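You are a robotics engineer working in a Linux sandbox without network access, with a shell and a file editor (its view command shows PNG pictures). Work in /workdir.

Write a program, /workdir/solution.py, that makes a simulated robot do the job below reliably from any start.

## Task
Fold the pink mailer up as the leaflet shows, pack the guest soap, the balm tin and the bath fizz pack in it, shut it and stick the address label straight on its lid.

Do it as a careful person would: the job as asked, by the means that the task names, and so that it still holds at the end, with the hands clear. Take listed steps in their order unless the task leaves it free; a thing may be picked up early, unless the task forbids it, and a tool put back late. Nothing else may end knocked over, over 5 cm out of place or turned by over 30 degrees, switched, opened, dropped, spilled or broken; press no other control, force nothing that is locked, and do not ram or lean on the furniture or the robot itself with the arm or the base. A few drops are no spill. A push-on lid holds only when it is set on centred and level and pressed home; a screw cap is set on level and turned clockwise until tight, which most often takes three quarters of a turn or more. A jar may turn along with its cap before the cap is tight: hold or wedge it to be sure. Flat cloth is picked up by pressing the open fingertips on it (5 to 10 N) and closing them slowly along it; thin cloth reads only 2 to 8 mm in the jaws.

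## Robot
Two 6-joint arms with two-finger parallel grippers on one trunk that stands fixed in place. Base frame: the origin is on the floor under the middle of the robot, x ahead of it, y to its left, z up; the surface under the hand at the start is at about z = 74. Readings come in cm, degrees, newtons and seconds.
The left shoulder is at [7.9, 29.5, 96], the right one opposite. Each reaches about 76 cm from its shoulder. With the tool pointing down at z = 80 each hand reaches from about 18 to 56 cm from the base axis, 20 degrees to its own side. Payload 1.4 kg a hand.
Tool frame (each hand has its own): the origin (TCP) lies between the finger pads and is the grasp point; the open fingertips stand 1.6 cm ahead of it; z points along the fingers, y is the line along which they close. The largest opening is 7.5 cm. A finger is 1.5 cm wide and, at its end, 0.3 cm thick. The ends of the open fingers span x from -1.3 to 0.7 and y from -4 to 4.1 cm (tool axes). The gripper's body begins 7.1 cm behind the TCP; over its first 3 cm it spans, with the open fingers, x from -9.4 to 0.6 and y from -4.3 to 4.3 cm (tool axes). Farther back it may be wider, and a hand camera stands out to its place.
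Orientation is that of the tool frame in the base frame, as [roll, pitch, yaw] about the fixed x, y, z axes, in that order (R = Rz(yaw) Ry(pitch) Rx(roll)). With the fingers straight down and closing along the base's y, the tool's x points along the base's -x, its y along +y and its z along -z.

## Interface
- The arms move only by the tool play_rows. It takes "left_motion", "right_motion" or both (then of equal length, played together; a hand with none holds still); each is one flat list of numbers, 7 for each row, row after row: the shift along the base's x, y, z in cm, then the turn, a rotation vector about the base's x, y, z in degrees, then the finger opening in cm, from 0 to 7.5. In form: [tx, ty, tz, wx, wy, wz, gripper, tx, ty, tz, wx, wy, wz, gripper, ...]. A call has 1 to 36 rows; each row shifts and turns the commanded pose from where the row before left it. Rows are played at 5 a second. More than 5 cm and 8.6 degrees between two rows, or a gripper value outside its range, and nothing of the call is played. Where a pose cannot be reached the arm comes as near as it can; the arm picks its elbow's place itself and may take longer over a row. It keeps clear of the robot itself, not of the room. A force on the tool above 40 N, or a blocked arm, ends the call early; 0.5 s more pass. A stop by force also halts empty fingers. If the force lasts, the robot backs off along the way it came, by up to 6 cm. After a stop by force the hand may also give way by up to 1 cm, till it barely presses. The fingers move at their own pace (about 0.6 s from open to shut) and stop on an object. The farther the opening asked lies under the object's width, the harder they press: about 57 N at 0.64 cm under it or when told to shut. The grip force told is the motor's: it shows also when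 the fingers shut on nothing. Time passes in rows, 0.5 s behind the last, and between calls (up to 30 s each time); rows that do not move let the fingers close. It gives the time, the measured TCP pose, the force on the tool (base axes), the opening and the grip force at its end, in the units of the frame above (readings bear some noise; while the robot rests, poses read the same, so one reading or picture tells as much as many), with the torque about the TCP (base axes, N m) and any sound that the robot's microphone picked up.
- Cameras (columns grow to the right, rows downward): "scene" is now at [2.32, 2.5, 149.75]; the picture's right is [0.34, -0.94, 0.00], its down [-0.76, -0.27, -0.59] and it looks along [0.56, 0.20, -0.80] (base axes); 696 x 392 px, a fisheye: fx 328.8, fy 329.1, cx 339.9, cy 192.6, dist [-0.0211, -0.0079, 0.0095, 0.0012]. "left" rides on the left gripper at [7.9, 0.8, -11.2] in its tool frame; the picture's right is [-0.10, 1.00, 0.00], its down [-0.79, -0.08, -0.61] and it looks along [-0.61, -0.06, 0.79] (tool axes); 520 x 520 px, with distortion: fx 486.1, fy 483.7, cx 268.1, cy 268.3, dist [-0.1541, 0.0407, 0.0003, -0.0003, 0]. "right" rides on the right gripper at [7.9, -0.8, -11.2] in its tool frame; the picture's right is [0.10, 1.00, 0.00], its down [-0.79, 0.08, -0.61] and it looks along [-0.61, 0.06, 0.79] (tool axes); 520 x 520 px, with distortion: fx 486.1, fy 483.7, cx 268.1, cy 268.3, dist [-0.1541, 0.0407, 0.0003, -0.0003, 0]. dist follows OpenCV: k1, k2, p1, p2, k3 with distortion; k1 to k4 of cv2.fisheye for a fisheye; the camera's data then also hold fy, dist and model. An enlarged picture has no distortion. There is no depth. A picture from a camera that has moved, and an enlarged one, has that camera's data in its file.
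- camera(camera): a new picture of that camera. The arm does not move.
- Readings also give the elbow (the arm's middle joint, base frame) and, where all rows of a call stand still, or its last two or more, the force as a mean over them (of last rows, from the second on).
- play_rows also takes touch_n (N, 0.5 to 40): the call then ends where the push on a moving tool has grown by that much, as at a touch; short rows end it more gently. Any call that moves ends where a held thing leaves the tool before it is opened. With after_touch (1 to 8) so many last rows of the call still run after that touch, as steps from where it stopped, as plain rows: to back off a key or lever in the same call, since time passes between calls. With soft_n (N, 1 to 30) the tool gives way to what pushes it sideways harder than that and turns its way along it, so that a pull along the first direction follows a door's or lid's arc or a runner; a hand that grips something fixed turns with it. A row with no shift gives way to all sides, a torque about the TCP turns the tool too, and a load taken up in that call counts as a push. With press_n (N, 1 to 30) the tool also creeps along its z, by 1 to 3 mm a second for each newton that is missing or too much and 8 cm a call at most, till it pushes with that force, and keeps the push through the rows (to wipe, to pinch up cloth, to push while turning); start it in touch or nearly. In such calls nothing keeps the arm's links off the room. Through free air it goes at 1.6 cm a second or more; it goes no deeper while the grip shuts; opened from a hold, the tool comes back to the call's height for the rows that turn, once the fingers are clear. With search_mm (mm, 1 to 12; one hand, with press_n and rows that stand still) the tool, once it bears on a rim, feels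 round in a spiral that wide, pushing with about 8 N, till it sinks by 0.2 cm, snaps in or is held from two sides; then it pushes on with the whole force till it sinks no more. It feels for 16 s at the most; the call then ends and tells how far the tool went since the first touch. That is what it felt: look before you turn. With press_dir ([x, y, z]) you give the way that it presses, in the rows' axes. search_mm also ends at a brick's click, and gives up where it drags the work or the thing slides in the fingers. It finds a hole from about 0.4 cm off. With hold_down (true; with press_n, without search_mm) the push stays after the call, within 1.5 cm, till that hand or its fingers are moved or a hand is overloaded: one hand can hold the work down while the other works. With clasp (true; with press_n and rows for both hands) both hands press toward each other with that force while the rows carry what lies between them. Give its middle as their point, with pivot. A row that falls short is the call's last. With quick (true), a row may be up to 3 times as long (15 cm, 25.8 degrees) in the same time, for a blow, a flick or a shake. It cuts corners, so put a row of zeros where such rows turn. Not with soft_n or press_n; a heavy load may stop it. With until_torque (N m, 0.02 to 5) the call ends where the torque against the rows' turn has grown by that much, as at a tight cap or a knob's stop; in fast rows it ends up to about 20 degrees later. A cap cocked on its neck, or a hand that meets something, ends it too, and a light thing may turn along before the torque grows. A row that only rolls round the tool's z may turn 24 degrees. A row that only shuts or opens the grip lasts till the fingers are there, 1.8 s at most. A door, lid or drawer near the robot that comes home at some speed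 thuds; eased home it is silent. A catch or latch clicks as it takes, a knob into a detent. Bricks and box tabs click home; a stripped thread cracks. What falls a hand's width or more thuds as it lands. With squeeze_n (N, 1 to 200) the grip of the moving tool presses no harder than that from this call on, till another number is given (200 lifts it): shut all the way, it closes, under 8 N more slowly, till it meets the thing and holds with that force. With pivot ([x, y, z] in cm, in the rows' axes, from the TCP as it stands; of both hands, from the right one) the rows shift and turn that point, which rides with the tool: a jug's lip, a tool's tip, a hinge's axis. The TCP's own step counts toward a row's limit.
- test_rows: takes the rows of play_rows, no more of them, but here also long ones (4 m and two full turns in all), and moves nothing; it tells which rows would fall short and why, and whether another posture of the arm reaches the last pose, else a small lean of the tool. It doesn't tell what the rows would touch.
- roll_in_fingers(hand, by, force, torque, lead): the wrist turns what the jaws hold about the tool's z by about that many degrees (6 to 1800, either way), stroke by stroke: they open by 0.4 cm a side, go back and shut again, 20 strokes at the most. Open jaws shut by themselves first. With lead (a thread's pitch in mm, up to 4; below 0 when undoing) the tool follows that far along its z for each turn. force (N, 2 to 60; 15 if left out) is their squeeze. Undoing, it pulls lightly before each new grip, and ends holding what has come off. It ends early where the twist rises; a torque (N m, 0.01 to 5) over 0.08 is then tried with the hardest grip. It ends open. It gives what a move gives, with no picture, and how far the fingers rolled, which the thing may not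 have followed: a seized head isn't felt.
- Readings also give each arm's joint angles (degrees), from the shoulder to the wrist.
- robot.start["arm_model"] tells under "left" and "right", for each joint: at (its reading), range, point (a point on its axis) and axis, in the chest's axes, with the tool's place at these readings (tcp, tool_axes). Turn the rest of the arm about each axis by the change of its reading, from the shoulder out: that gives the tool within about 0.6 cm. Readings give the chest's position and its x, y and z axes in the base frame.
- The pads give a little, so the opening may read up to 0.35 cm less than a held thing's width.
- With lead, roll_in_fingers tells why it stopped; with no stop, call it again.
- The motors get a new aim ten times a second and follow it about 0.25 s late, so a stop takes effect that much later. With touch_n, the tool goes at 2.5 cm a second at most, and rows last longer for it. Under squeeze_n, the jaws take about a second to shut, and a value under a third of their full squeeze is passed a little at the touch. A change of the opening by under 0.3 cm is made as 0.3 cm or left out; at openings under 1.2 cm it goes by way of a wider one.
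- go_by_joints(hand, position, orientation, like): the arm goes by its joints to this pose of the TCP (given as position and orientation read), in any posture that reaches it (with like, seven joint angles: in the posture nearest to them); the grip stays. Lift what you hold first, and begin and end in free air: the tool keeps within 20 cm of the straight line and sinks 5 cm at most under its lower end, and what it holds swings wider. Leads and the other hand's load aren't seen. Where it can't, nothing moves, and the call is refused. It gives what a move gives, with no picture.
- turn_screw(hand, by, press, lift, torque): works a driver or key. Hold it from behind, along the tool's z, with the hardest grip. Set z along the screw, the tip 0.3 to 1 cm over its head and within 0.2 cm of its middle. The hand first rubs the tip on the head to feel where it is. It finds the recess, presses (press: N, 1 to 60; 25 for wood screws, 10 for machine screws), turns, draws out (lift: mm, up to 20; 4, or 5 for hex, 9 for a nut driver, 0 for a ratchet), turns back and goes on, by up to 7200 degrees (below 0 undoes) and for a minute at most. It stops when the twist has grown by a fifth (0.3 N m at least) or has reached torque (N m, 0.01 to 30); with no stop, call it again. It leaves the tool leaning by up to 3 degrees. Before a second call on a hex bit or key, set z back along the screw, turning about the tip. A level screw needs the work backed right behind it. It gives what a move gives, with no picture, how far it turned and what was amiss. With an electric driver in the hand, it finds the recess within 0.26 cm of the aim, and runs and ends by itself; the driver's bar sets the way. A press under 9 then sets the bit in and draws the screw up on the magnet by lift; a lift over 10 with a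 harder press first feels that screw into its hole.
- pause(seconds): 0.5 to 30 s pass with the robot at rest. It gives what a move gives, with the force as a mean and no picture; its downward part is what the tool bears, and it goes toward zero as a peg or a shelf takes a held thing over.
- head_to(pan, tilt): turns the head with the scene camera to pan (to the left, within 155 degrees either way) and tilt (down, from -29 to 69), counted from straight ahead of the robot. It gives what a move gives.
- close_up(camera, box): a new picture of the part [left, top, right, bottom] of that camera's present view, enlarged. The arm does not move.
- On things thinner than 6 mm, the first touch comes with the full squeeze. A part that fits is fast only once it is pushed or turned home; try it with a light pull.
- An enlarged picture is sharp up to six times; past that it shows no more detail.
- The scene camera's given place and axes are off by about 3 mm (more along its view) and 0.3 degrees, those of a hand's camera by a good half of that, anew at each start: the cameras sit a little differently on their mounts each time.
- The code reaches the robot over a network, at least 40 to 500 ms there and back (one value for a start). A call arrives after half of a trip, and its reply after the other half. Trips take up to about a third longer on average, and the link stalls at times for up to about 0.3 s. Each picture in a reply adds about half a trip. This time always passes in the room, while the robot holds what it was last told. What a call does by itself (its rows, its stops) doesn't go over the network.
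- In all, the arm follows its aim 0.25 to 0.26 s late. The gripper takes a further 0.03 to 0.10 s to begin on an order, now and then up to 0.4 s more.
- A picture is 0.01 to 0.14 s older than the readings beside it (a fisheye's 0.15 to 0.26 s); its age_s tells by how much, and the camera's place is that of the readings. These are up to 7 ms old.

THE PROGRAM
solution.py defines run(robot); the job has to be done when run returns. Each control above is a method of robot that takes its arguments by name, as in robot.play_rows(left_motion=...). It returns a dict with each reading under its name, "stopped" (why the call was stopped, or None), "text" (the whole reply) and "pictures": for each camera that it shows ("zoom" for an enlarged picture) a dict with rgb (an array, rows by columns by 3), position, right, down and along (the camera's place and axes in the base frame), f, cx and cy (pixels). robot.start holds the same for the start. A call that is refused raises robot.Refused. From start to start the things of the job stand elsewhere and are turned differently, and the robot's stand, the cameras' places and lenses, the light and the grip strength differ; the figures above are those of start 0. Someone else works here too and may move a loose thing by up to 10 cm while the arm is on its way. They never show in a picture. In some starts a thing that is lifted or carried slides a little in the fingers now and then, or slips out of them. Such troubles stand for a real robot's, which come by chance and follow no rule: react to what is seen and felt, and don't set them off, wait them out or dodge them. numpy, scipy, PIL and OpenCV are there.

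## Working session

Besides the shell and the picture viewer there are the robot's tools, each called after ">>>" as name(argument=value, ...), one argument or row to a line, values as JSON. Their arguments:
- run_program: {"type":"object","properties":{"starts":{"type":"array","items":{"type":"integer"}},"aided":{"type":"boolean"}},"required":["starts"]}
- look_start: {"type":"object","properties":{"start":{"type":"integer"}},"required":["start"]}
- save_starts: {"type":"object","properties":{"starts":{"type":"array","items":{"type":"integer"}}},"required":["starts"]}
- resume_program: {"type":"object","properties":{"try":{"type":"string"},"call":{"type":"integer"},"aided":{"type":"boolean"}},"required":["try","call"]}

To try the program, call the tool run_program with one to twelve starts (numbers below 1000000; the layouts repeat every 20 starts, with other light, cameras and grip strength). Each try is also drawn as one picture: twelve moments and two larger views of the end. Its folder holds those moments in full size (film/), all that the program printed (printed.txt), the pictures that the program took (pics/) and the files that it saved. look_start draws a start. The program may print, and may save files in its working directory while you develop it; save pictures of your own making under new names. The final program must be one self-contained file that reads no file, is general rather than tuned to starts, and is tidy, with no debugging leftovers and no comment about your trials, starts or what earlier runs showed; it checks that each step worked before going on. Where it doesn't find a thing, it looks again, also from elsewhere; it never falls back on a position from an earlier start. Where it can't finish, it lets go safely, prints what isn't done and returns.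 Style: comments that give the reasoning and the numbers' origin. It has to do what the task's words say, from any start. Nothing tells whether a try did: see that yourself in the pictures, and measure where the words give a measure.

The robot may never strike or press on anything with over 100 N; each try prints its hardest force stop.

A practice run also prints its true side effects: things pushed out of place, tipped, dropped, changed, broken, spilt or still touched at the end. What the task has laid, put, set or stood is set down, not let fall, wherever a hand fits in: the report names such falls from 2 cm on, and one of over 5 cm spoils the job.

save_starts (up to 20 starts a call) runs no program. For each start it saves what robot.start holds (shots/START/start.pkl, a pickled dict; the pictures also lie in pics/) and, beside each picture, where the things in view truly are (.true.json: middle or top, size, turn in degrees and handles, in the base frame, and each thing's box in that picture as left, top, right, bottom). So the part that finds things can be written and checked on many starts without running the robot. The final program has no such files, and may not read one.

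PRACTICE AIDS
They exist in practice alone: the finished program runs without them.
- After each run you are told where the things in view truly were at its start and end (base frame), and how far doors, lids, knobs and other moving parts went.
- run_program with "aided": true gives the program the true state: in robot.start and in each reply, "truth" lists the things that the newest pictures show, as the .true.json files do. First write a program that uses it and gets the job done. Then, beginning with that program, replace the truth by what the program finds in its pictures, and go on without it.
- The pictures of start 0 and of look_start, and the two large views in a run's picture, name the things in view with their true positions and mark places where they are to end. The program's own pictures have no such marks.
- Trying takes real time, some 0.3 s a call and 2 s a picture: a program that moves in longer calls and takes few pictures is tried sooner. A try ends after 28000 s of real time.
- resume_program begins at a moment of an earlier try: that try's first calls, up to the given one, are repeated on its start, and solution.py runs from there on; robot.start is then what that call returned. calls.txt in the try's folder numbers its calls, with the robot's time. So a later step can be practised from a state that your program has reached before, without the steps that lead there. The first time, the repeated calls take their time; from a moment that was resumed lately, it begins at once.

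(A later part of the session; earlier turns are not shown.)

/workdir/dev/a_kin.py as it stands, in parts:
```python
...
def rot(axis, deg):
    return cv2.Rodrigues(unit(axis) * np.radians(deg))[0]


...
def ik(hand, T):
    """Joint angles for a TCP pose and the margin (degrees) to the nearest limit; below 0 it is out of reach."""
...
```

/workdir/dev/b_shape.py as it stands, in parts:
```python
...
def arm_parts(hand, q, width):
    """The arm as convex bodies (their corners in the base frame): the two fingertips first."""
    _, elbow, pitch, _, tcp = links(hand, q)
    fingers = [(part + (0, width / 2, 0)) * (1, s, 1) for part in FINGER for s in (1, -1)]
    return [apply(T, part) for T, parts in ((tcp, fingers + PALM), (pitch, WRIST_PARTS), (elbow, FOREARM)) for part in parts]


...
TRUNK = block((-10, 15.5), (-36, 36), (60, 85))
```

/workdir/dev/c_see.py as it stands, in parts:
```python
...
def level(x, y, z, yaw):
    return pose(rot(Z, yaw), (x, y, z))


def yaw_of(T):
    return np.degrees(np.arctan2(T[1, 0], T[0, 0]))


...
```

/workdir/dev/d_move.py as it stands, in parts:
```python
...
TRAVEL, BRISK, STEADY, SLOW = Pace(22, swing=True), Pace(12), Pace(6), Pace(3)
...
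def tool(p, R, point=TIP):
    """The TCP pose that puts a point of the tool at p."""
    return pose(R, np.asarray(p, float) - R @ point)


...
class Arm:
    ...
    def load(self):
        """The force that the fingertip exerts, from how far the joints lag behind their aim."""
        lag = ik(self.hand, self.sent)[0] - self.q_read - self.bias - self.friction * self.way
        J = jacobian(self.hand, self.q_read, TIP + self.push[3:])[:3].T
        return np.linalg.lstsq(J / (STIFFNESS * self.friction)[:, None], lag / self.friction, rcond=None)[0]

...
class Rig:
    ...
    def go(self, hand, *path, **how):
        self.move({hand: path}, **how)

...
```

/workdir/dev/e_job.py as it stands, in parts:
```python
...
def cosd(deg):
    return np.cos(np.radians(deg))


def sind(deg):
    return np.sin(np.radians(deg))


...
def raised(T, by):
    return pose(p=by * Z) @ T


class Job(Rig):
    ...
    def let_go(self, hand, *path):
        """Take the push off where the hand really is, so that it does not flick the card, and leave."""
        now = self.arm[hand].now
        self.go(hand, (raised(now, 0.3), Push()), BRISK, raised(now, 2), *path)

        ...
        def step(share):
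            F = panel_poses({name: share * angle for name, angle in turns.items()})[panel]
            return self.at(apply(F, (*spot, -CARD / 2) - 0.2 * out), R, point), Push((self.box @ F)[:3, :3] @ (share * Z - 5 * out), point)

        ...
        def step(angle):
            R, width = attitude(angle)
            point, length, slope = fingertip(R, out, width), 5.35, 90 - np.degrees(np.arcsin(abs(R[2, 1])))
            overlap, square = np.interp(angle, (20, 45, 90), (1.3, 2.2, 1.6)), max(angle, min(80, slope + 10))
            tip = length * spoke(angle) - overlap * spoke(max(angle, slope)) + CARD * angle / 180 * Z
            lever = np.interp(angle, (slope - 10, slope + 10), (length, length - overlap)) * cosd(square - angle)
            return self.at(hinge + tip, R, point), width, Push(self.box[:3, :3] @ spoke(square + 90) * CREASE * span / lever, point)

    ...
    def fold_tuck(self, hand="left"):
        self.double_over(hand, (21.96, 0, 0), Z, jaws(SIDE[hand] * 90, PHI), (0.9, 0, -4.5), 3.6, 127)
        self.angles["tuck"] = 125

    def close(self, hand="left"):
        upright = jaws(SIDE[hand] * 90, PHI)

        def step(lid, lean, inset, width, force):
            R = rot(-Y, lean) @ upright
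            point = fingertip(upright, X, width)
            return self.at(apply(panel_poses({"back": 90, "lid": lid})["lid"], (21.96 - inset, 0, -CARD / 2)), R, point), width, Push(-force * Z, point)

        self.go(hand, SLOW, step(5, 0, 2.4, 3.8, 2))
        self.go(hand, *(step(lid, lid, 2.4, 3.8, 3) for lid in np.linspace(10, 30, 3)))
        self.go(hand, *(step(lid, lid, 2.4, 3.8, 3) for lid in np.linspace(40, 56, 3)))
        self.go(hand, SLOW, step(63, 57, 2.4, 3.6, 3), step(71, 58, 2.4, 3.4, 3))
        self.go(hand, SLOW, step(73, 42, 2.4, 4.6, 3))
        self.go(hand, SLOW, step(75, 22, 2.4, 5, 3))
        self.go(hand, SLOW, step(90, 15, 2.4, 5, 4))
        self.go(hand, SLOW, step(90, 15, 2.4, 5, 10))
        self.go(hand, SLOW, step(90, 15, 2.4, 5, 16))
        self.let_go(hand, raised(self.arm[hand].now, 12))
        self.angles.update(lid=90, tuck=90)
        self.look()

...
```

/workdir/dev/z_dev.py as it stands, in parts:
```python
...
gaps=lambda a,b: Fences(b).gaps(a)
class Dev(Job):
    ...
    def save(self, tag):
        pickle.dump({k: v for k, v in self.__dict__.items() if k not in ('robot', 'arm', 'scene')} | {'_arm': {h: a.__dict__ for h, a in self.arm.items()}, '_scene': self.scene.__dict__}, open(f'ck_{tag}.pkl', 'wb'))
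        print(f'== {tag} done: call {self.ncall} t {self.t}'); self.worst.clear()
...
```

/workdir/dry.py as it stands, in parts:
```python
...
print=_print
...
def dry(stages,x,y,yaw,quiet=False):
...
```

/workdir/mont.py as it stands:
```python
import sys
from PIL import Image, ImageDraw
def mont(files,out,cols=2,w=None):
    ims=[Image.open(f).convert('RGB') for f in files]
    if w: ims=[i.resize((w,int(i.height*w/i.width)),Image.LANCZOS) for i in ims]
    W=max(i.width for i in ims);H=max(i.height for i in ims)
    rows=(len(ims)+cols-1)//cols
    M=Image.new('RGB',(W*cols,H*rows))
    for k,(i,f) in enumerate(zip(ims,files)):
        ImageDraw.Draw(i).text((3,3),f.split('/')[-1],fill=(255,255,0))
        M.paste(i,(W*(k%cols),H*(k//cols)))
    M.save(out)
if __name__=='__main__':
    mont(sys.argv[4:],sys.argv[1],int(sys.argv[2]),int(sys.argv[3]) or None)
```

View /workdir/pics/m.png

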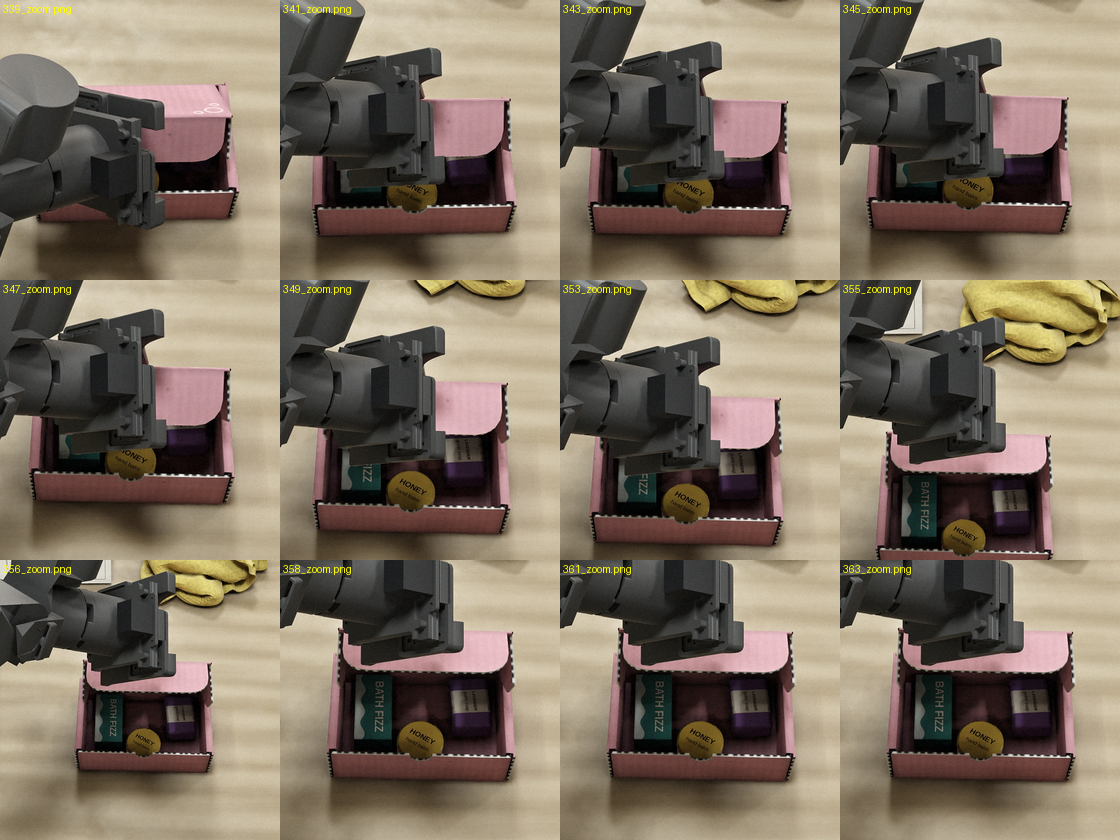

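```bash
cd /workdir && python3 - <<'E'
s=open('dev/e_job.py').read()
s=s.replace("(0.9, 0, -4.5), 3.6, 127)","(1.2, 0, -3.7), 3.3, 127)")
a=s.index("        self.go(hand, SLOW, step(5, 0, 2.4, 3.8, 2))"); b=s.index("        self.let_go(hand, raised(self.arm[hand].now, 12))")
s=s[:a]+'''        self.go(hand, SLOW, step(2, 0, 2, 2.9, 1.5))
        self.go(hand, *(step(lid, lid, 2, 2.9, 2) for lid in np.linspace(10, 30, 3)))
        self.go(hand, *(step(lid, lid, 2, 2.9, 2.6) for lid in np.linspace(40, 60, 3)))
        self.go(hand, SLOW, step(66, 61, 2, 3.1, 2.6), step(71, 58, 2, 3.4, 2.6))
        self.go(hand, SLOW, step(73, 42, 2, 4.2, 2.6))
        self.go(hand, SLOW, step(75, 22, 2, 4.6, 3))
        self.go(hand, SLOW, step(90, 15, 2, 4.6, 4))
        self.go(hand, SLOW, step(90, 15, 2, 4.6, 10))
        self.go(hand, SLOW, step(90, 15, 2, 4.6, 16))
'''+s[b:]
open('dev/e_job.py','w').write(s)
E
./B "x_v fold_tuck x_v:zoom close x_q x_wait:3:4" 087_start11/ck_x_park.pkl
```

```text
   route left 2.3 0.2
(40.2, -1, 3) x_v t=557 
   fold_tuck t=583 card=-0.5[6, 4]@261
   x_v:zoom t=583 
   close t=604 cmd trunk=3.8[12]@265 card=-0.5[2, 3]@262
   x_q t=604 
   x_wait:3:4 t=604 
resume at call 252
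```

>>> resume_program(
  try="087_start11",
  call=252,
  aided=true,
)

```text
start 11: the program ran to its end; ended at 626 s after 45 calls; force stops 0; side effects: none; picture: runs/092_start11/film.png
truly, at the start (base frame, cm): pink mailer middle [33.3, 1.5, 74.1], turned -95.0 degrees; guest soap middle [45.3, 34.4, 75.9], turned -127.0 degrees; pink mailer inside top [33.7, 1.5, 74.3], turned -95.0 degrees; balm tin middle [51.6, 29.7, 75.8], turned -127.0 degrees; bath fizz pack middle [57.8, 25.0, 76.0], turned -127.0 degrees; address label middle [50.7, -42.9, 81.5], turned -78.0 degrees; pink mailer right outer wall middle [32.3, -9.9, 74.1], turned to -0.0 degrees (shut 90.0, open 0.0); pink mailer right wall top middle [32.1, -12.9, 74.1], turned to 0.0 degrees (shut 90.0, open 0.0); pink mailer right inner wall middle [31.8, -15.8, 74.1], turned to 0.0 degrees (shut 90.0, open 0.0); pink mailer right front ear middle [24.2, -8.7, 74.1], turned to -0.0 degrees (shut 90.0, open 0.0); pink mailer right back ear middle [40.5, -10.1, 74.1], turned to 0.0 degrees (shut 90.0, open 0.0); pink mailer front wall middle [25.1, 2.3, 74.1], turned to -0.0 degrees (shut 90.0, open 0.0); pink mailer back wall middle [41.6, 0.8, 74.1], turned to -0.0 degrees (shut 90.0, open 0.0); pink mailer right lid wing middle [49.0, -9.5, 74.1], turned to 0.0 degrees (shut 90.0, open 0.0); pink mailer lid middle [49.7, 0.1, 74.1], turned to -0.0 degrees (shut 90.0, open 0.0); pink mailer left outer wall middle [34.3, 13.0, 74.1], turned to -0.0 degrees (shut 90.0, open 0.0)
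truly, at the end (base frame, cm): pink mailer middle [44.9, -3.6, 74.1], turned -89.0 degrees; balm tin middle [42.3, -3.7, 75.3], turned -121.0 degrees; bath fizz pack middle [45.9, 1.1, 75.5], turned -179.0 degrees; address label middle [50.7, -42.9, 81.5], turned -78.0 degrees; pink mailer tuck flap middle [39.4, -3.7, 84.8], turned to 58.6 degrees (shut 90.0, open 0.0); pink mailer lid middle [45.9, -3.6, 82.6], turned to 53.6 degrees (shut 90.0, open 0.0); pink mailer left lid wing middle [44.6, 4.1, 81.1], turned to 88.7 degrees (shut 90.0, open 0.0); pink mailer right lid wing middle [44.9, -11.4, 81.1], turned to 87.6 degrees (shut 90.0, open 0.0); pink mailer front wall middle [39.3, -3.7, 76.8], turned to 90.9 degrees (shut 90.0, open 0.0); pink mailer left wall top middle [44.7, 4.9, 79.5], turned to 81.3 degrees (shut 90.0, open 0.0); pink mailer right wall top middle [45.1, -12.1, 79.5], turned to 82.8 degrees (shut 90.0, open 0.0); pink mailer left front ear middle [41.6, 4.8, 76.6], turned to 89.5 degrees (shut 90.0, open 0.0); pink mailer left inner wall middle [44.8, 4.5, 77.0], turned to 97.8 degrees (shut 90.0, open 0.0); pink mailer right front ear middle [41.9, -12.2, 76.6], turned to 89.5 degrees (shut 90.0, open 0.0); pink mailer right inner wall middle [45.0, -11.8, 76.9], turned to 96.4 degrees (shut 90.0, open 0.0); pink mailer left outer wall middle [44.7, 5.2, 76.8], turned to 89.5 degrees (shut 90.0, open 0.0)
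truly, parts that move: pink mailer right outer wall turns from 90 (shut) to 0 (open) degrees: -0 at the start, -0 to 89.5 on the way, 89.5 at the end; pink mailer right wall top turns from 90 (shut) to 0 (open) degrees: 0 at the start, 0 to 82.8 on the way, 82.8 at the end; pink mailer right inner wall turns from 90 (shut) to 0 (open) degrees: 0 at the start, 0 to 96.4 on the way, 96.4 at the end; pink mailer right front ear turns from 90 (shut) to 0 (open) degrees: -0 at the start, -0 to 89.5 on the way, 89.5 at the end; pink mailer right back ear turns from 90 (shut) to 0 (open) degrees: 0 at the start, 0 to 0 on the way, 0 at the end; pink mailer front wall turns from 90 (shut) to 0 (open) degrees: -0 at the start, -0 to 91.5 on the way, 90.9 at the end; pink mailer back wall turns from 90 (shut) to 0 (open) degrees: -0 at the start, -0 to 91.5 on the way, 91.4 at the end; pink mailer right lid wing turns from 90 (shut) to 0 (open) degrees: 0 at the start, 0 to 88.6 on the way, 87.6 at the end
```

```bash
cd /workdir && ./L 12 4 280 24 '[LR]([BF]e|[iot])'
```

```text
runs/092_start11
264 l[ 3.5 -0.6 16.4] e[ 0.7 -0.6 1.1] f[ 0. 0.9 -4.6] w4.4/0 box[ 0.4 -0.4 0.1] 0/0 B=91 F~89 Lw=88 Lid=11 Rw=83 tuck flap=81
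265 l[ 3.5 -0.5 16.3] e[ 0.7 -0.5 1.2] f[ 0.5 0.7 -5.5] w4.4/0 box[ 0.4 -0.4 0.1] 0/0 B=91 F~89 Lw=88 Lid=11 Rw=83 tuck flap=80
266 l[ 4.6 -0.4 16.2] e[ 1.2 -0.4 1.6] f[ 0.9 -0.1 -7.7] w3.8/0 box[ 0.4 -0.4 0.1] 0/0 B=91 F~89 Lw=88 Lid=6 Rw=83 tuck flap=68
267 l[ 4.8 -0.4 16.2] e[ 1.4 -0.4 1.7] f[ 1. -0.5 -8.2] w3.8/0 box[ 0.4 -0.4 0.1] 0/0 B=91 F~89 Lw=88 Lid=5 Rw=83 tuck flap=68
268 l[ 4.8 -0.4 16.2] e[ 1.4 -0.4 1.7] f[ 1. -0.6 -8.2] w3.8/0
269 l[ 4.8 -0.4 16.2] e[ 1.4 -0.4 1.7] f[ 1. -0.6 -8.2] w3.8/0
270 l[ 4.8 -0.4 16.2] e[ 1.4 -0.4 1.7] f[ 0.9 -0.4 -8.1] w3.8/0
== fold_tuck done: call 270 t 590.3
272 l[ 6.3 -0.8 16.3] e[ 0.8 -0.8 1.9] f[-0.2 0.3 -4.1] w2.9/0 box[ 0.4 -0.4 0.1] 0/0 B=92 F~89 Lw=88 Lid=12 Rw=83 tuck flap=67
274 l[ 0.9 0.2 12.7] e[-0.3 0.2 -0.6] f[ 0.2 -0. -1.5] w2.9/0 box[ 0.1 -0.3 0.1] 0/0 B=92 F=89 Lw=88 Lid=52 Rw=88 tuck flap=67
276 l[-2.5 0.3 9.1] e[-0.4 0.3 -0.9] f[ 0.9 -0.7 -2.4] w2.9/0 box[-0.2 -0.2 0.1] -1/0 B=91 F=90 Lw=89 Lid=85 Rw=89 tuck flap=56
278 l[-2.4 0.4 9.4] e[0.4 0.4 0.9] f[ 2.9 -3.5 -5.3] w3.4/0 box[-0.2 -0.2 0.1] -1/0 B=92 F=90 Lw=89 Lid=85 Rw=89 tuck flap=54
280 l[-2. 0.1 9.3] e[0.9 0.1 1.1] f[-0. -1.3 -4.1] w4.2/0 box[-0.6 -0.3 0.1] 0/0 B=92 F=91 Lw~89 Lid=86 Rw=89 tuck flap=52
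282 l[-3.9 0.6 7. ] e[-0.9 0.6 -0.9] f[ 0.8 -0.4 -2.3] w4.5/0 box[-0.9 -0.4 0.1] 0/0 B~91 F=91 Lw~89 Lid=80 Rw=88 tuck flap=59
284 l[-3.3 -0.4 6.1] e[ 0. -0.4 0.5] f[ 0.2 0.6 -4. ] w4.6/1 box[-0.8 -0.4 0.1] 0/0 B~91 F=91 Lw=89 Lid=85 Rw=89 tuck flap=59
286 l[-3.5 -0.4 5.8] e[-0.2 -0.4 0.2] f[-0. 1.1 -9. ] w4.6/2 box[-0.8 -0.4 0.1] 0/0 B~91 F=92 Lw=89 Lid=86 Rw=89 tuck flap=57
288 l[-3.8 -0.2 5.4] e[-0.5 -0.2 -0.1] f[ 0.3 0.9 -15.1] w4.6/3
290 l[-6.3 -0.9 17.5] e[-0.1 -0.3 0.2] f[-0.3 1.1 0.2] w4.5/0 box[-0.8 -0.4 0.1] 0/0 B~91 F=91 Lw=89 Lid=54 Rw=88 tuck flap=59
291 snap look 355 box[-0.8 -0.4 0.1] 0/0 B~91 F=91 Lw=89 Lid=54 Rw=88 tuck flap=59
== close done: call 291 t 612.1
293 snap wait 357 box[ 0.4 -0.4 0.1] 0/0 B~91 F=91 Lw=89 Lid=54 Rw=88 tuck flap=59
295 snap wait 360 box[ 0.4 -0.4 0.1] 0/0 B~91 F=91 Lw=89 Lid=54 Rw=88 tuck flap=59
297 snap wait 362 box[ 0.4 -0.4 0.1] 0/0 B~91 F=91 Lw=89 Lid=54 Rw=88 tuck flap=59
== x_wait_3_4 done: call 297 t 626.4
```

View /workdir/pics/m.png

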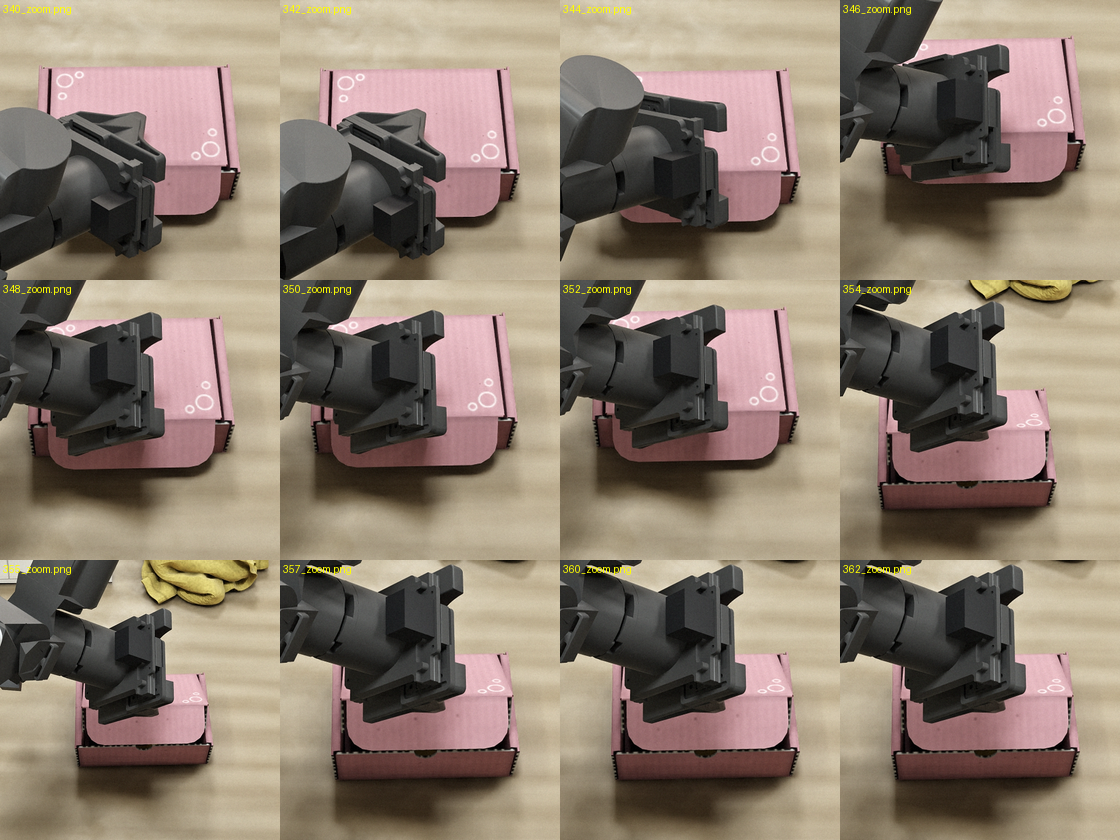

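```bash
cd /workdir && ./B "x_v:zoom close x_q x_wait:3:8" 090_start11/ck_fold_tuck.pkl
```

```text
(40.2, -1, 3) x_v:zoom t=585 
   close t=606 cmd trunk=4.3[12]@268 card=-0.5[2, 3]@265
   x_q t=606 
   x_wait:3:8 t=606 
resume at call 264
```

>>> resume_program(
  try="090_start11",
  call=264,
  aided=true,
)

```text
start 11: the program ran to its end; ended at 633 s after 27 calls; force stops 0; side effects: none; picture: runs/093_start11/film.png
truly, at the start (base frame, cm): pink mailer middle [33.3, 1.5, 74.1], turned -95.0 degrees; guest soap middle [45.3, 34.4, 75.9], turned -127.0 degrees; pink mailer inside top [33.7, 1.5, 74.3], turned -95.0 degrees; balm tin middle [51.6, 29.7, 75.8], turned -127.0 degrees; bath fizz pack middle [57.8, 25.0, 76.0], turned -127.0 degrees; address label middle [50.7, -42.9, 81.5], turned -78.0 degrees; pink mailer right outer wall middle [32.3, -9.9, 74.1], turned to -0.0 degrees (shut 90.0, open 0.0); pink mailer right wall top middle [32.1, -12.9, 74.1], turned to 0.0 degrees (shut 90.0, open 0.0); pink mailer right inner wall middle [31.8, -15.8, 74.1], turned to 0.0 degrees (shut 90.0, open 0.0); pink mailer right front ear middle [24.2, -8.7, 74.1], turned to -0.0 degrees (shut 90.0, open 0.0); pink mailer right back ear middle [40.5, -10.1, 74.1], turned to 0.0 degrees (shut 90.0, open 0.0); pink mailer front wall middle [25.1, 2.3, 74.1], turned to -0.0 degrees (shut 90.0, open 0.0); pink mailer back wall middle [41.6, 0.8, 74.1], turned to -0.0 degrees (shut 90.0, open 0.0); pink mailer right lid wing middle [49.0, -9.5, 74.1], turned to 0.0 degrees (shut 90.0, open 0.0); pink mailer lid middle [49.7, 0.1, 74.1], turned to -0.0 degrees (shut 90.0, open 0.0); pink mailer left outer wall middle [34.3, 13.0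, 74.1], turned to -0.0 degrees (shut 90.0, open 0.0)
truly, at the end (base frame, cm): pink mailer middle [45.0, -3.4, 74.1], turned -89.0 degrees; address label middle [50.7, -42.9, 81.5], turned -78.0 degrees; pink mailer lid middle [45.0, -3.4, 79.2], turned to 91.0 degrees (shut 90.0, open 0.0); pink mailer front wall middle [39.3, -3.5, 76.8], turned to 89.1 degrees (shut 90.0, open 0.0); pink mailer tuck flap middle [39.6, -3.5, 76.7], turned to 88.5 degrees (shut 90.0, open 0.0); pink mailer left wall top middle [44.9, 5.1, 79.5], turned to 81.3 degrees (shut 90.0, open 0.0); pink mailer right wall top middle [45.1, -12.0, 79.5], turned to 82.8 degrees (shut 90.0, open 0.0); pink mailer left lid wing middle [44.9, 4.3, 77.3], turned to 88.8 degrees (shut 90.0, open 0.0); pink mailer left front ear middle [41.7, 5.0, 76.7], turned to 89.5 degrees (shut 90.0, open 0.0); pink mailer left inner wall middle [44.9, 4.7, 77.0], turned to 97.8 degrees (shut 90.0, open 0.0); pink mailer right lid wing middle [45.1, -11.2, 77.3], turned to 88.8 degrees (shut 90.0, open 0.0); pink mailer right front ear middle [41.9, -12.0, 76.7], turned to 89.5 degrees (shut 90.0, open 0.0); pink mailer left outer wall middle [44.9, 5.4, 76.8], turned to 89.5 degrees (shut 90.0, open 0.0); pink mailer right inner wall middle [45.1, -11.6, 76.9], turned to 96.4 degrees (shut 90.0, open 0.0); pink mailer right outer wall middle [45.1, -12.3, 76.8], turned to 89.5 degrees (shut 90.0, open 0.0); pink mailer back wall middle [50.6, -3.4, 76.8], turned to 91.4 degrees (shut 90.0, open 0.0)
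truly, parts that move: pink mailer right outer wall turns from 90 (shut) to 0 (open) degrees: -0 at the start, -0 to 89.5 on the way, 89.5 at the end; pink mailer right wall top turns from 90 (shut) to 0 (open) degrees: 0 at the start, 0 to 82.8 on the way, 82.8 at the end; pink mailer right inner wall turns from 90 (shut) to 0 (open) degrees: 0 at the start, 0 to 96.4 on the way, 96.4 at the end; pink mailer right front ear turns from 90 (shut) to 0 (open) degrees: -0 at the start, -0 to 89.5 on the way, 89.5 at the end; pink mailer right back ear turns from 90 (shut) to 0 (open) degrees: 0 at the start, 0 to 0 on the way, 0 at the end; pink mailer front wall turns from 90 (shut) to 0 (open) degrees: -0 at the start, -0 to 89.4 on the way, 89.1 at the end; pink mailer back wall turns from 90 (shut) to 0 (open) degrees: -0 at the start, -0 to 91.5 on the way, 91.4 at the end; pink mailer right lid wing turns from 90 (shut) to 0 (open) degrees: 0 at the start, 0 to 88.8 on the way, 88.8 at the end
```

```bash
cd /workdir && ./L 12 4 280 24 '[LR]([BF]e|[iot])'
```

```text
runs/093_start11
266 l[ 5.3 0.1 13.4] e[-0.2 0.1 -1. ] f[-0.9 1.2 0.6] w2.9/3 box[ 0.4 -0.3 0.1] 1/0 B=90 F~89 Lw=88 Lid=4 Rw=83 tuck flap=139
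268 l[ 0.9 0.6 12.7] e[-0.3 0.6 -0.6] f[ 1.8 -2.2 -3.2] w2.9/1 box[-0.7 0.3 0.1] 1/0 B=92 F=89 Lw=88 Lid=27 Rw=83 tuck flap=141
270 l[-2.7 0.4 8.7] e[-0.6 0.4 -1.4] f[ 1.7 -1.2 -2.5] w2.9/3 box[-0.7 0.2 0.1] 1/0 B=91 F=89 Lw=88 Lid=66 Rw=88 tuck flap=138
272 l[-3. 0.3 8.1] e[-0.1 0.3 -0.4] f[ 1.3 -1.4 -3.2] w3.3/3 box[-0.7 0.2 0.1] 1/0 B~91 F=89 Lw=88 Lid=71 Rw=88 tuck flap=132
274 l[-2.9 0.1 7.9] e[-0. 0.1 -0.3] f[ 0.1 -0.3 -2.7] w4.0/2 box[-0.8 -0.1 0.1] 1/0 B=92 F=89 Lw=88 Lid=72 Rw=88 tuck flap=112
276 l[-2.9 0.1 7.7] e[ 0.1 0.1 -0.2] f[-1.7 1.5 -1.2] w4.5/1 box[-0.8 -0.1 0.1] 1/0 B~91 F=89 Lw=88 Lid=74 Rw=88 tuck flap=101
278 l[-3.6 0. 5.4] e[-0.2 0. -0.2] f[ 0. 0.3 -3.6] w4.4/1 box[-0.8 -0.1 0.1] 1/0 B~91 F=89 Lw=89 Lid=91 Rw=89 tuck flap=88
280 l[-3.8 0.1 5.1] e[-0.4 0.1 -0.4] f[ 0.3 0.2 -9.2] w4.5/1
282 l[-4.1 0.2 4.7] e[-0.8 0.2 -0.8] f[ 0.1 0.8 -14.5] w4.5/2
284 l[-6.6 -0.4 16.9] e[-0.1 -0.3 0.3] f[ 0. 0.7 -0.2] w4.4/0 box[-0.8 -0.1 0.1] 1/0 B~91 F=89 Lw=89 Lid=91 Rw=89 tuck flap=88
285 snap look 350 box[-0.8 -0.1 0.1] 1/0 B~91 F=89 Lw=89 Lid=91 Rw=89 tuck flap=88
== close done: call 285 t 606.6
287 snap wait 352 box[ 0.4 -0.4 0.1] 0/0 B~91 F=89 Lw=89 Lid=91 Rw=89 tuck flap=88
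289 snap wait 355 box[ 0.4 -0.4 0.1] 0/0 B~91 F=89 Lw=89 Lid=91 Rw=89 tuck flap=88
291 snap wait 357 box[ 0.4 -0.4 0.1] 0/0 B~91 F=89 Lw=89 Lid=91 Rw=89 tuck flap=88
== x_wait_3_8 done: call 291 t 632.7
```

View /workdir/pics/m.png

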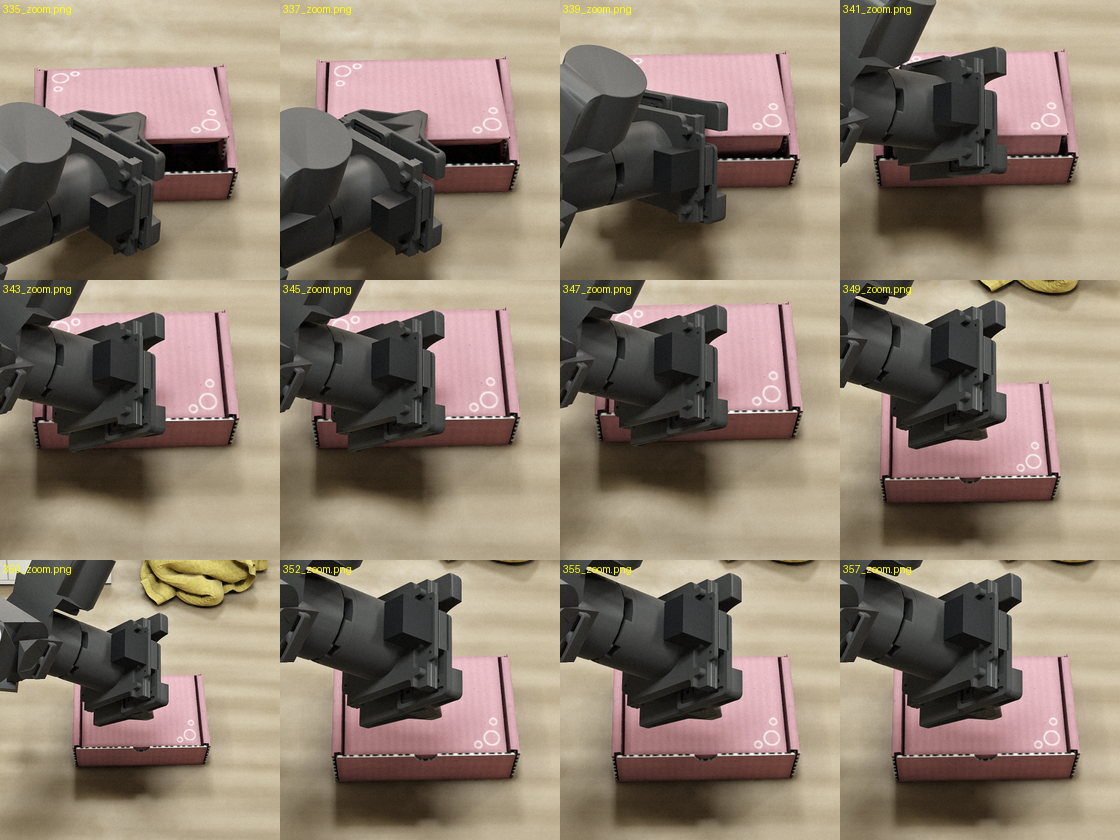

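```bash
cd /workdir && python3 - <<'E'
import json
for r in ('087','093'):
    for l in open(f'runs/{r}_start11/truths.jsonl').readlines()[-8:]:
        n,p,t=json.loads(l); d={x['name'][12:]:x.get('now') for x in t}
        print(r,n,d.get('lid'),d.get('tuck flap'),d.get('back wall'),d.get('front wall'))
E
sed -E "s/ ([LR]([BF]e|[iotw])|[BF])[=~]-?[0-9]+//g; s/ r\[[-0-9 ]+\] f/ f/" runs/092_start11/log.txt | head -14 | cut -c1-160;  sed -E "s/ ([LR]([BF]e|[iotw])|[BF])[=~]-?[0-9]+//g; s/ r\[[-0-9 ]+\] f/ f/" runs/090_start11/log.txt | head -4 | cut -c1-160; cat dry.py
```

```text
087 272 72.2 137.8 91.4 90.3
087 274 74.4 124.6 None 90.2
087 276 76.1 103.0 None 90.0
087 278 85.2 99.1 None 90.0
087 280 91.3 98.2 None 89.4
087 282 91.3 98.3 None 89.4
087 284 90.3 98.5 None 89.4
087 285 90.2 98.5 None 89.4
093 278 91.0 88.5 None 89.1
093 280 91.0 88.5 None 89.1
093 282 91.1 88.5 None 89.1
093 284 91.0 88.5 None 89.1
093 285 91.0 88.5 None 89.1
093 287 91.0 88.5 None 89.1
093 289 91.0 88.5 None 89.1
093 291 91.0 88.5 None 89.1
== x_v done: call 252 t 556.9
   route left 2.3 0.2
253 l[ 8.1 0.8 25.7] e[5.1 0.8 8.8] f[-3. 2.1 3.9] w4.0/0 box[ 0.4 -0.4 0.1] 0/0
254 l[ 3. 0. 17.2] e[-0. 0. 0.3] f[ 1.7 -0.6 -3.3] w3.0/1 box[ 0.9 -0.2 0.1] -1/0 Lid=3 tuck flap=76
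255 l[ 3. 0. 17.1] e[-0. 0. 0.7] f[ 2.6 -1.3 -4.4] w3.0/2 box[ 0.9 -0.2 0.1] -1/0 Lid=3 tuck flap=77
256 l[ 3.4 0.2 16.7] e[0.3 0.2 1.3] f[ 2.4 -1.5 -5.3] w3.0/2 box[ 0.9 -0.2 0.2] -1/0 tuck flap=84
257 l[ 3.4 0.1 16.4] e[0.3 0.1 0.9] f[ 2. -0.8 -6.2] w3.0/2 box[ 0.9 -0.2 0.1] -1/0 tuck flap=95
258 l[ 3.2 0.1 15.3] e[ 0.1 0.1 -0.1] f[ 1.9 -0.3 -5.9] w3.0/2 box[ 0.9 -0.2 0.1] -1/0 Lid=3 tuck flap=117
259 l[ 1.3 -0.1 21.9] e[-0.2 -0.1 0.1] f[-0.7 1.4 1.2] w6.0/0 box[ 0.9 -0.1 0.1] -1/0 tuck flap=57
260 snap look 323 box[ 0.9 -0.1 0.1] -1/0 tuck flap=57
261 l[ 3.4 -0.1 18.8] e[-0.1 -0.1 0.2] f[-0.8 1.2 1.2] w6.0/0 box[ 0.4 -0.4 0.1] 0/0 tuck flap=58
262 l[ 3.1 -0.1 18. ] e[ 0.3 -0.1 0.2] f[-1.5 1.9 0.8] w5.3/0 box[ 0.4 -0.4 0.1] 0/0 tuck flap=63
263 l[ 2.8 0. 16.8] e[0.6 0. 0.3] f[-0.5 0.5 -1.5] w5.0/0 box[ 0.4 -0.4 0.1] 0/0 Lid=7 tuck flap=76
264 l[ 3.5 -0.6 16.4] e[ 0.7 -0.6 1.1] f[ 0. 0.9 -4.6] w4.4/0 box[ 0.4 -0.4 0.1] 0/0 Lid=11 tuck flap=81
== x_v done: call 252 t 556.9
   route left 2.3 0.2
253 l[ 8.1 0.8 25.7] e[5.1 0.8 8.8] f[-3. 2.1 3.9] w4.0/0 box[ 0.4 -0.4 0.1] 0/0
254 l[ 2.8 -0. 17.1] e[-0.2 -0. 0.2] f[ 3. -1.6 -4.1] w3.0/2 box[ 1. -0.2 0.1] -1/0 Lid=4 tuck flap=75
"""dry.py "stages" [x y yaw ...] : reach and clearances without the simulator"""
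import sys,glob
src=''.join(open(f).read() for f in sorted(glob.glob('/workdir/dev/[a-z]_*.py'))+['/workdir/dev/exp.py'])
exec(src)
print=_print
class R0: start=pickle.load(open('/workdir/shots/5/start.pkl','rb'))
class Dry(Dev):
    dry=True
    def call(self,name,**kw):
        self.ncall+=1
        if name=='play_rows': self.t+=.7+len(kw.get('left_motion',kw.get('right_motion')))/35
        for a in self.arm.values(): a.q_read=a.q; a.width=6.7 if a.grip==0 and a.push[2]<-10 else a.grip
        return {'stopped':None,'text':''}
    def snap(self,*a,**k): pass
    def look(self,*a,**k): pass
    def find(self,name): return level(*{'g':(45.3,34.4),'balm':(51.6,29.7)}.get(name[0],(57.8,25)),74.8,-127)
    def show(self,*a,**k): pass
def dry(stages,x,y,yaw,quiet=False):
    j=Dry(R0); j.park(*HANDS); j.box=level(x,y,74,yaw)
    if CK: j.load('/workdir/runs/'+CK)
    j.worst.clear(); out=[]
    for st in stages.split():
        name,*args=st.split(':')
        try: globals()[name](j,*args) if name.startswith('x_') else getattr(j,name)(*args)
        except Failed as e: out.append(f'{st} FAILED {e}'); break
        out.append(f'{st} t={j.t:.0f} '+' '.join(f'{k}={v[0]}{v[1]}@{v[2]}' for k,v in j.worst.items() if v[0]<{'joint':10,'cmd hands':2,'hands':2.5,'table':2,'card':1,'stuff':2}.get(k,4.5))); j.worst.clear()
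    print((x,y,yaw),'\n   '.join(out))
CK=None
if __name__=='__main__':
    if sys.argv[-1].endswith('.pkl'): CK=sys.argv.pop()
    a=[float(v) for v in sys.argv[2:]] or [40.2,-1,3]
    for k in range(0,len(a),3): dry(sys.argv[1],*a[k:k+3])
```

```bash
cd /workdir
python3 -c "
from PIL import Image
im=Image.open('runs/093_start11/film.png'); print(im.size)
w,h=im.size; im.crop((0,int(h*0.58),w,h)).save('pics/m.png')"; ls pics | head -50
```

```text
(1280, 1000)
m.png
m2.png
ortho.png
starts0.png
starts12.png
starts18.png
starts6.png
```

View /workdir/pics/m.png

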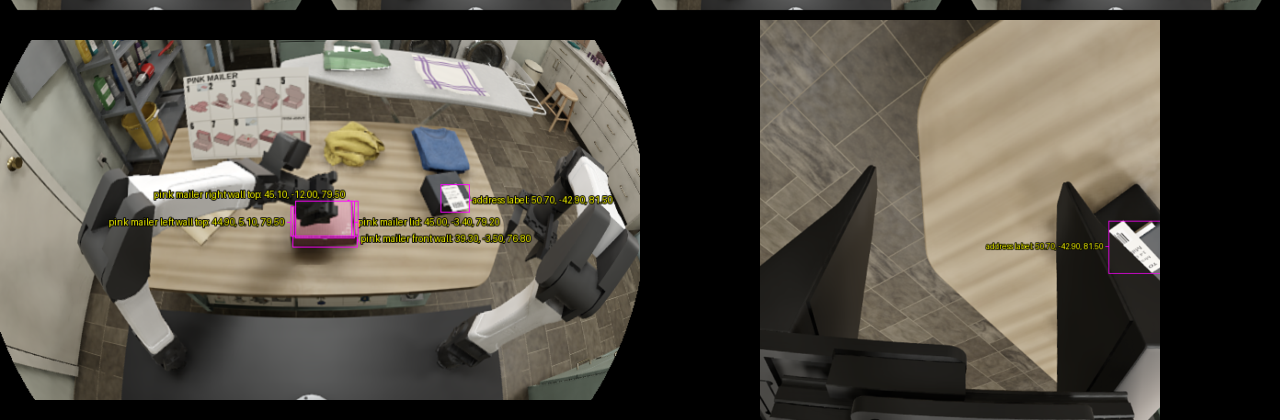

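```bash
cd /workdir && cat dev/a_kin.py | sed -n 1,200p | grep -v '^$' | tail -75; python3 mont.py pics/m.png 3 420 runs/088_start11/pics/{355_zoom,358_right,361_right}.png; ls runs/002*/pics runs/003*/pics 2>/dev/null| grep png | head -20
```

```text
X, Y, Z = np.eye(3)
def unit(v):
    v = np.asarray(v, float)
    return v / np.linalg.norm(v)
def rot(axis, deg):
    return cv2.Rodrigues(unit(axis) * np.radians(deg))[0]
def rotvec(R):
    """Rotation vector of R in degrees."""
    return Rot.from_matrix(R).as_rotvec(degrees=True)
def from_rotvec(w):
    return cv2.Rodrigues(np.radians(np.asarray(w, float)))[0]
def pose(R=None, p=(0, 0, 0)):
    T = np.eye(4)
    if R is not None:
        T[:3, :3] = R
    T[:3, 3] = p
    return T
def inv(T):
    return pose(T[:3, :3].T, -T[:3, :3].T @ T[:3, 3])
def apply(T, pts):
    return np.asarray(pts, float) @ T[:3, :3].T + T[:3, 3]
def about(point, axis, deg):
    R = rot(axis, deg)
    return pose(R, np.asarray(point) - R @ point)
UPPER, FORE, FORE_BEND, WRIST = 26.4, np.hypot(24.5, 6.0), np.degrees(np.arctan2(6.0, 24.5)), 7.4
TOOL_HOME = np.array([[0., 0, 1], [0, 1, 0], [-1, 0, 0]])
TCP_FROM_WRIST = np.array([4.4, 0, 16.63])
LOW = np.array([-140., -88, 2, -88, -88, -118])
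HIGH = np.array([140., 118, 175, 88, 88, 118])
def links(hand, q):
    """Frames at the shoulder, elbow, wrist pitch, wrist centre and TCP."""
    T1 = pose(rot(Z, q[0]), (6, 30 * SIDE[hand], 96)) @ pose(rot(Y, q[1]), (2, 0, 0))
    T2 = T1 @ pose(rot(Y, q[2] - 90), (0, 0, UPPER))
    T3 = T2 @ pose(rot(Y, q[3]), (24.5, 0, 6))
    T4 = T3 @ pose(rot(Z, q[4]) @ rot(X, q[5]) @ TOOL_HOME, (WRIST, 0, 0))
    return T1, T2, T3, T4, T4 @ pose(p=TCP_FROM_WRIST)
def fk(hand, q):
    return links(hand, q)[-1]
def ik(hand, T):
    """Joint angles for a TCP pose and the margin (degrees) to the nearest limit; below 0 it is out of reach."""
    R = T[:3, :3]
    w = T[:3, 3] - R @ TCP_FROM_WRIST - (6, 30 * SIDE[hand], 96)
    q1 = np.degrees(np.arctan2(w[1], w[0]))
    M = rot(Z, -q1) @ R @ TOOL_HOME.T
    pitch = np.arctan2(-M[2, 0], M[0, 0])
    if pitch < -np.pi / 2:
        pitch += 2 * np.pi
    q5 = np.degrees(np.arcsin(np.clip(M[1, 0], -1, 1)))
    q6 = np.degrees(np.arctan2(-M[1, 2], M[1, 1]))
    r, h = np.hypot(w[0], w[1]) - 2 - WRIST * np.cos(pitch), w[2] + WRIST * np.sin(pitch)
    d = np.hypot(r, h)
    bend = np.degrees(np.arccos(np.clip((d * d - UPPER ** 2 - FORE ** 2) / (2 * UPPER * FORE), -1, 1)))
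    q2 = np.degrees(np.arctan2(r, h) - np.arccos(np.clip((d * d + UPPER ** 2 - FORE ** 2) / (2 * UPPER * d), -1, 1)))
    q3 = bend + FORE_BEND
    q = np.array([q1, q2, q3, np.degrees(pitch) - q2 - q3 + 90, q5, q6])
    return q, min((q - LOW).min(), (HIGH - q).min(), 5 * (UPPER + FORE - 0.5 - d))
def read_joints(hand, reply):
    a, s = reply[hand + "_joint angles"], SIDE[hand]
    return np.array([-s * a[0], a[1], a[3], a[4], s * (a[5] - 90), -s * a[6]])
def read_pose(hand, reply):
    return pose(Rot.from_euler("xyz", reply[hand + "_orientation"], degrees=True).as_matrix(), reply[hand + "_position"])
def between(A, B):
    """The shift and the turn, in the base's axes, that lead from A to B."""
    return np.r_[B[:3, 3] - A[:3, 3], rotvec(B[:3, :3] @ A[:3, :3].T)]
def blend(A, B, t):
    return pose(from_rotvec(t * rotvec(B[:3, :3] @ A[:3, :3].T)) @ A[:3, :3], (1 - t) * A[:3, 3] + t * B[:3, 3])
def aim(heading, tilt, roll=0):
    """Tool axes: the fingers point down, leaning by tilt toward heading; at roll 0 the camera is on the near side."""
    return rot(Z, heading) @ rot(Y, -tilt) @ rot(Z, roll) @ np.diag([-1., 1, -1])
def jacobian(hand, q, point):
    """Shift (m) of a point of the tool and the tool's turn, for each radian of each joint."""
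    T1, T2, T3, T4, T = links(hand, q)
    axes = [Z, T1[:3, 1], T2[:3, 1], T3[:3, 1], T3[:3, 2], T4[:3, 2]]
    origins = [np.array([6, 30 * SIDE[hand], 96])] + [F[:3, 3] for F in (T1, T2, T3, T4, T4)]
    return np.array([np.r_[np.cross(a, apply(T, point) - o) / 100, a] for a, o in zip(axes, origins)]).T
000_left.png
000_right.png
000_scene.png
002_scene.png
003_zoom.png
004_zoom.png
005_zoom.png
006_zoom.png
007_zoom.png
009_zoom.png
012_zoom.png
000_left.png
000_right.png
000_scene.png
046_zoom.png
047_right.png
050_zoom.png
051_right.png
054_zoom.png
055_right.png
```

View /workdir/pics/m.png

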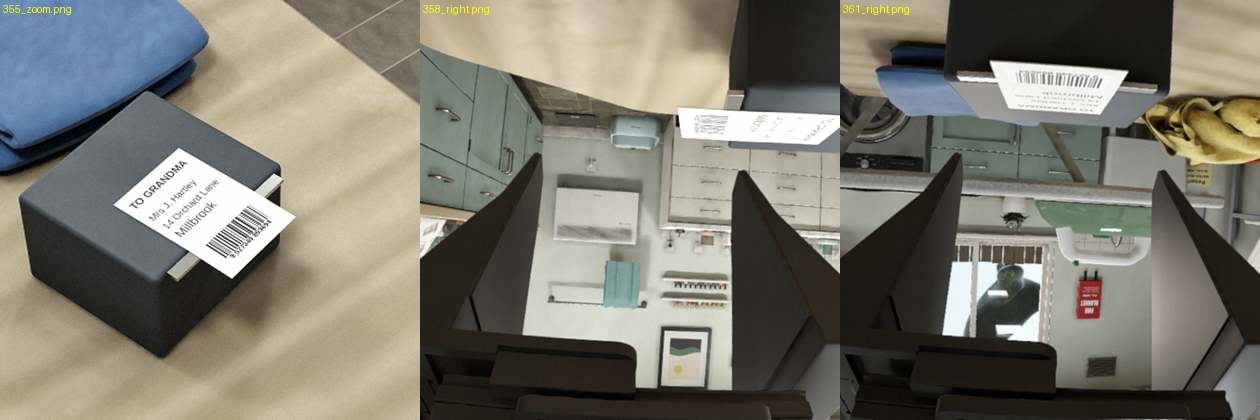

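```bash
cd /workdir && cat > /tmp/lab.py <<'E'
import sys; sys.argv=['x']; exec(open('/workdir/dry.py').read().split("if __name__")[0])
import glob
def labels():
    out={}
    for s in range(20):
        for f in glob.glob(f'shots/{s}/pics/*.true.json'):
            d=json.load(open(f)); d=d if isinstance(d,list) else d.get('things',d)
            for t in d:
                if t['name']=='address label': out[s]=(*t['centre'][:2],t['yaw']+90)
                if t['name']=='label feeder' and s not in out: h=t['yaw']+90; out[s]=(t['centre'][0]-3.8*cosd(h),t['centre'][1]-3.8*sind(h),h)
    return out
def grasp(L,psi,side,pitch):
    R=rot(Y,pitch)@rot(Z,psi)@np.c_[side*Y,side*Z,X]
    return L@tool((-3.0,0,0),R)
def ok(T,w=2):
    q,m=ik('right',T)
    if m<4: return ' .'
    P=arm_parts('right',q,w)
    if gaps(P,[TRUNK]).min()<1: return ' T'
    if min(p[:,2].min() for p in P)<75: return ' _'
    return ' #'
if __name__=='__main__':
  LB=labels(); 
  rows=[(s,level(x,y,81.5,h)) for s,(x,y,h) in LB.items()]+[((x,y,h),level(x,y,80.0,h)) for x,y,h in((45,-5,0),(45,-5,20),(45,-5,40),(35,0,0),(35,0,40),(50,-5,0))]
  print('psi',list(range(-90,91,15)))
  for s,L in rows:
    line=f'{str(s):12}{L[:2,3].round()} {yaw_of(L):4.0f}'
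    for pitch in (5,20,35):
        line+=' |'
        for side in (1,-1):
            line+=' '+''.join(ok(grasp(L,psi,side,pitch))[1] if -91<psi*side<35 else ' ' for psi in range(-90,91,15))
    print(line)
E
python3 /tmp/lab.py; python3 mont.py pics/m.png 3 420 runs/002*/pics/00[345]_zoom.png
```

```text
psi [-90, -75, -60, -45, -30, -15, 0, 15, 30, 45, 60, 75, 90]
0           [ 45. -36.]   12 | ........#         ......... | .#....###         ...#..... | .########         ###......
1           [ 46. -42.]   37 | ......#..         ......... | ....####.         ......... | ...#####.         .........
2           [ 48. -34.]   25 | .......#.         ......... | .....####         ..#...... | ..#######         ##.......
3           [ 40. -42.]   21 | .........         ......... | .....####         ......... | ....#####         .........
6           [ 24. -27.]  -25 | ...TTTT..         TTTTT.TTT | ..TT.TT.T         TTTT..TTT | .........         TTT......
7           [ 36. -38.]   18 | .........         ...._.... | ......T##         ......... | .....####         .........
8           [ 37. -32.]   35 | ......._.         ...._.... | .....#T##         ......... | .....####         .........
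9           [ 35. -48.]   28 | .....#_..         ......... | ....####.         ......... | ...#####.         .........
10          [ 38. -34.]   36 | ......#_.         ......... | .....####         ......... | .....####         .........
11          [ 51. -43.]   12 | .......##         ......... | .....####         ..#...... | .########         ###......
12          [ 32. -29.]   20 | TT......T         ....TT... | T......TT         ......... | .......##         .........
13          [ 44. -39.]  -15 | .........         ......... | ........#         #....#... | ....#####         ######...
14          [ 45. -43.]   -3 | ........#         ......... | ......###         ......... | ..#######         ####.....
15          [ 48. -28.]   27 | ........#         ......... | ......###         ......... | .########         ###......
17          [ 41. -44.]  -30 | .........         ......... | ....#....         ##....... | .....####         ######...
18          [ 42. -38.]  -29 | .........         #........ | .........         ##....... | ......###         #######..
19          [ 45. -40.]   21 | .......#.         ......... | .....####         ......... | ...######         #........
(45, -5, 0) [45. -5.]    0 | .........         .#....... | ......#..         ####..... | .......##         #######..
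(45, -5, 20)[45. -5.]   20 | ...T.....         T........ | ....##..#         ###...#.. | .....####         #######..
(45, -5, 40)[45. -5.]   40 | .........         ......... | ..#T..###         T...#.... | ..#######         #####....
(35, 0, 0)  [35.  0.]    0 | .........         ..T...... | .........         .TTT..... | .........         ######...
(35, 0, 40) [35.  0.]   40 | .........         ......... | ....T...#         TT....... | ....TT###         TT####...
(50, -5, 0) [50. -5.]    0 | .........         ##....... | ......##.         #####.... | .......##         #######_.
```

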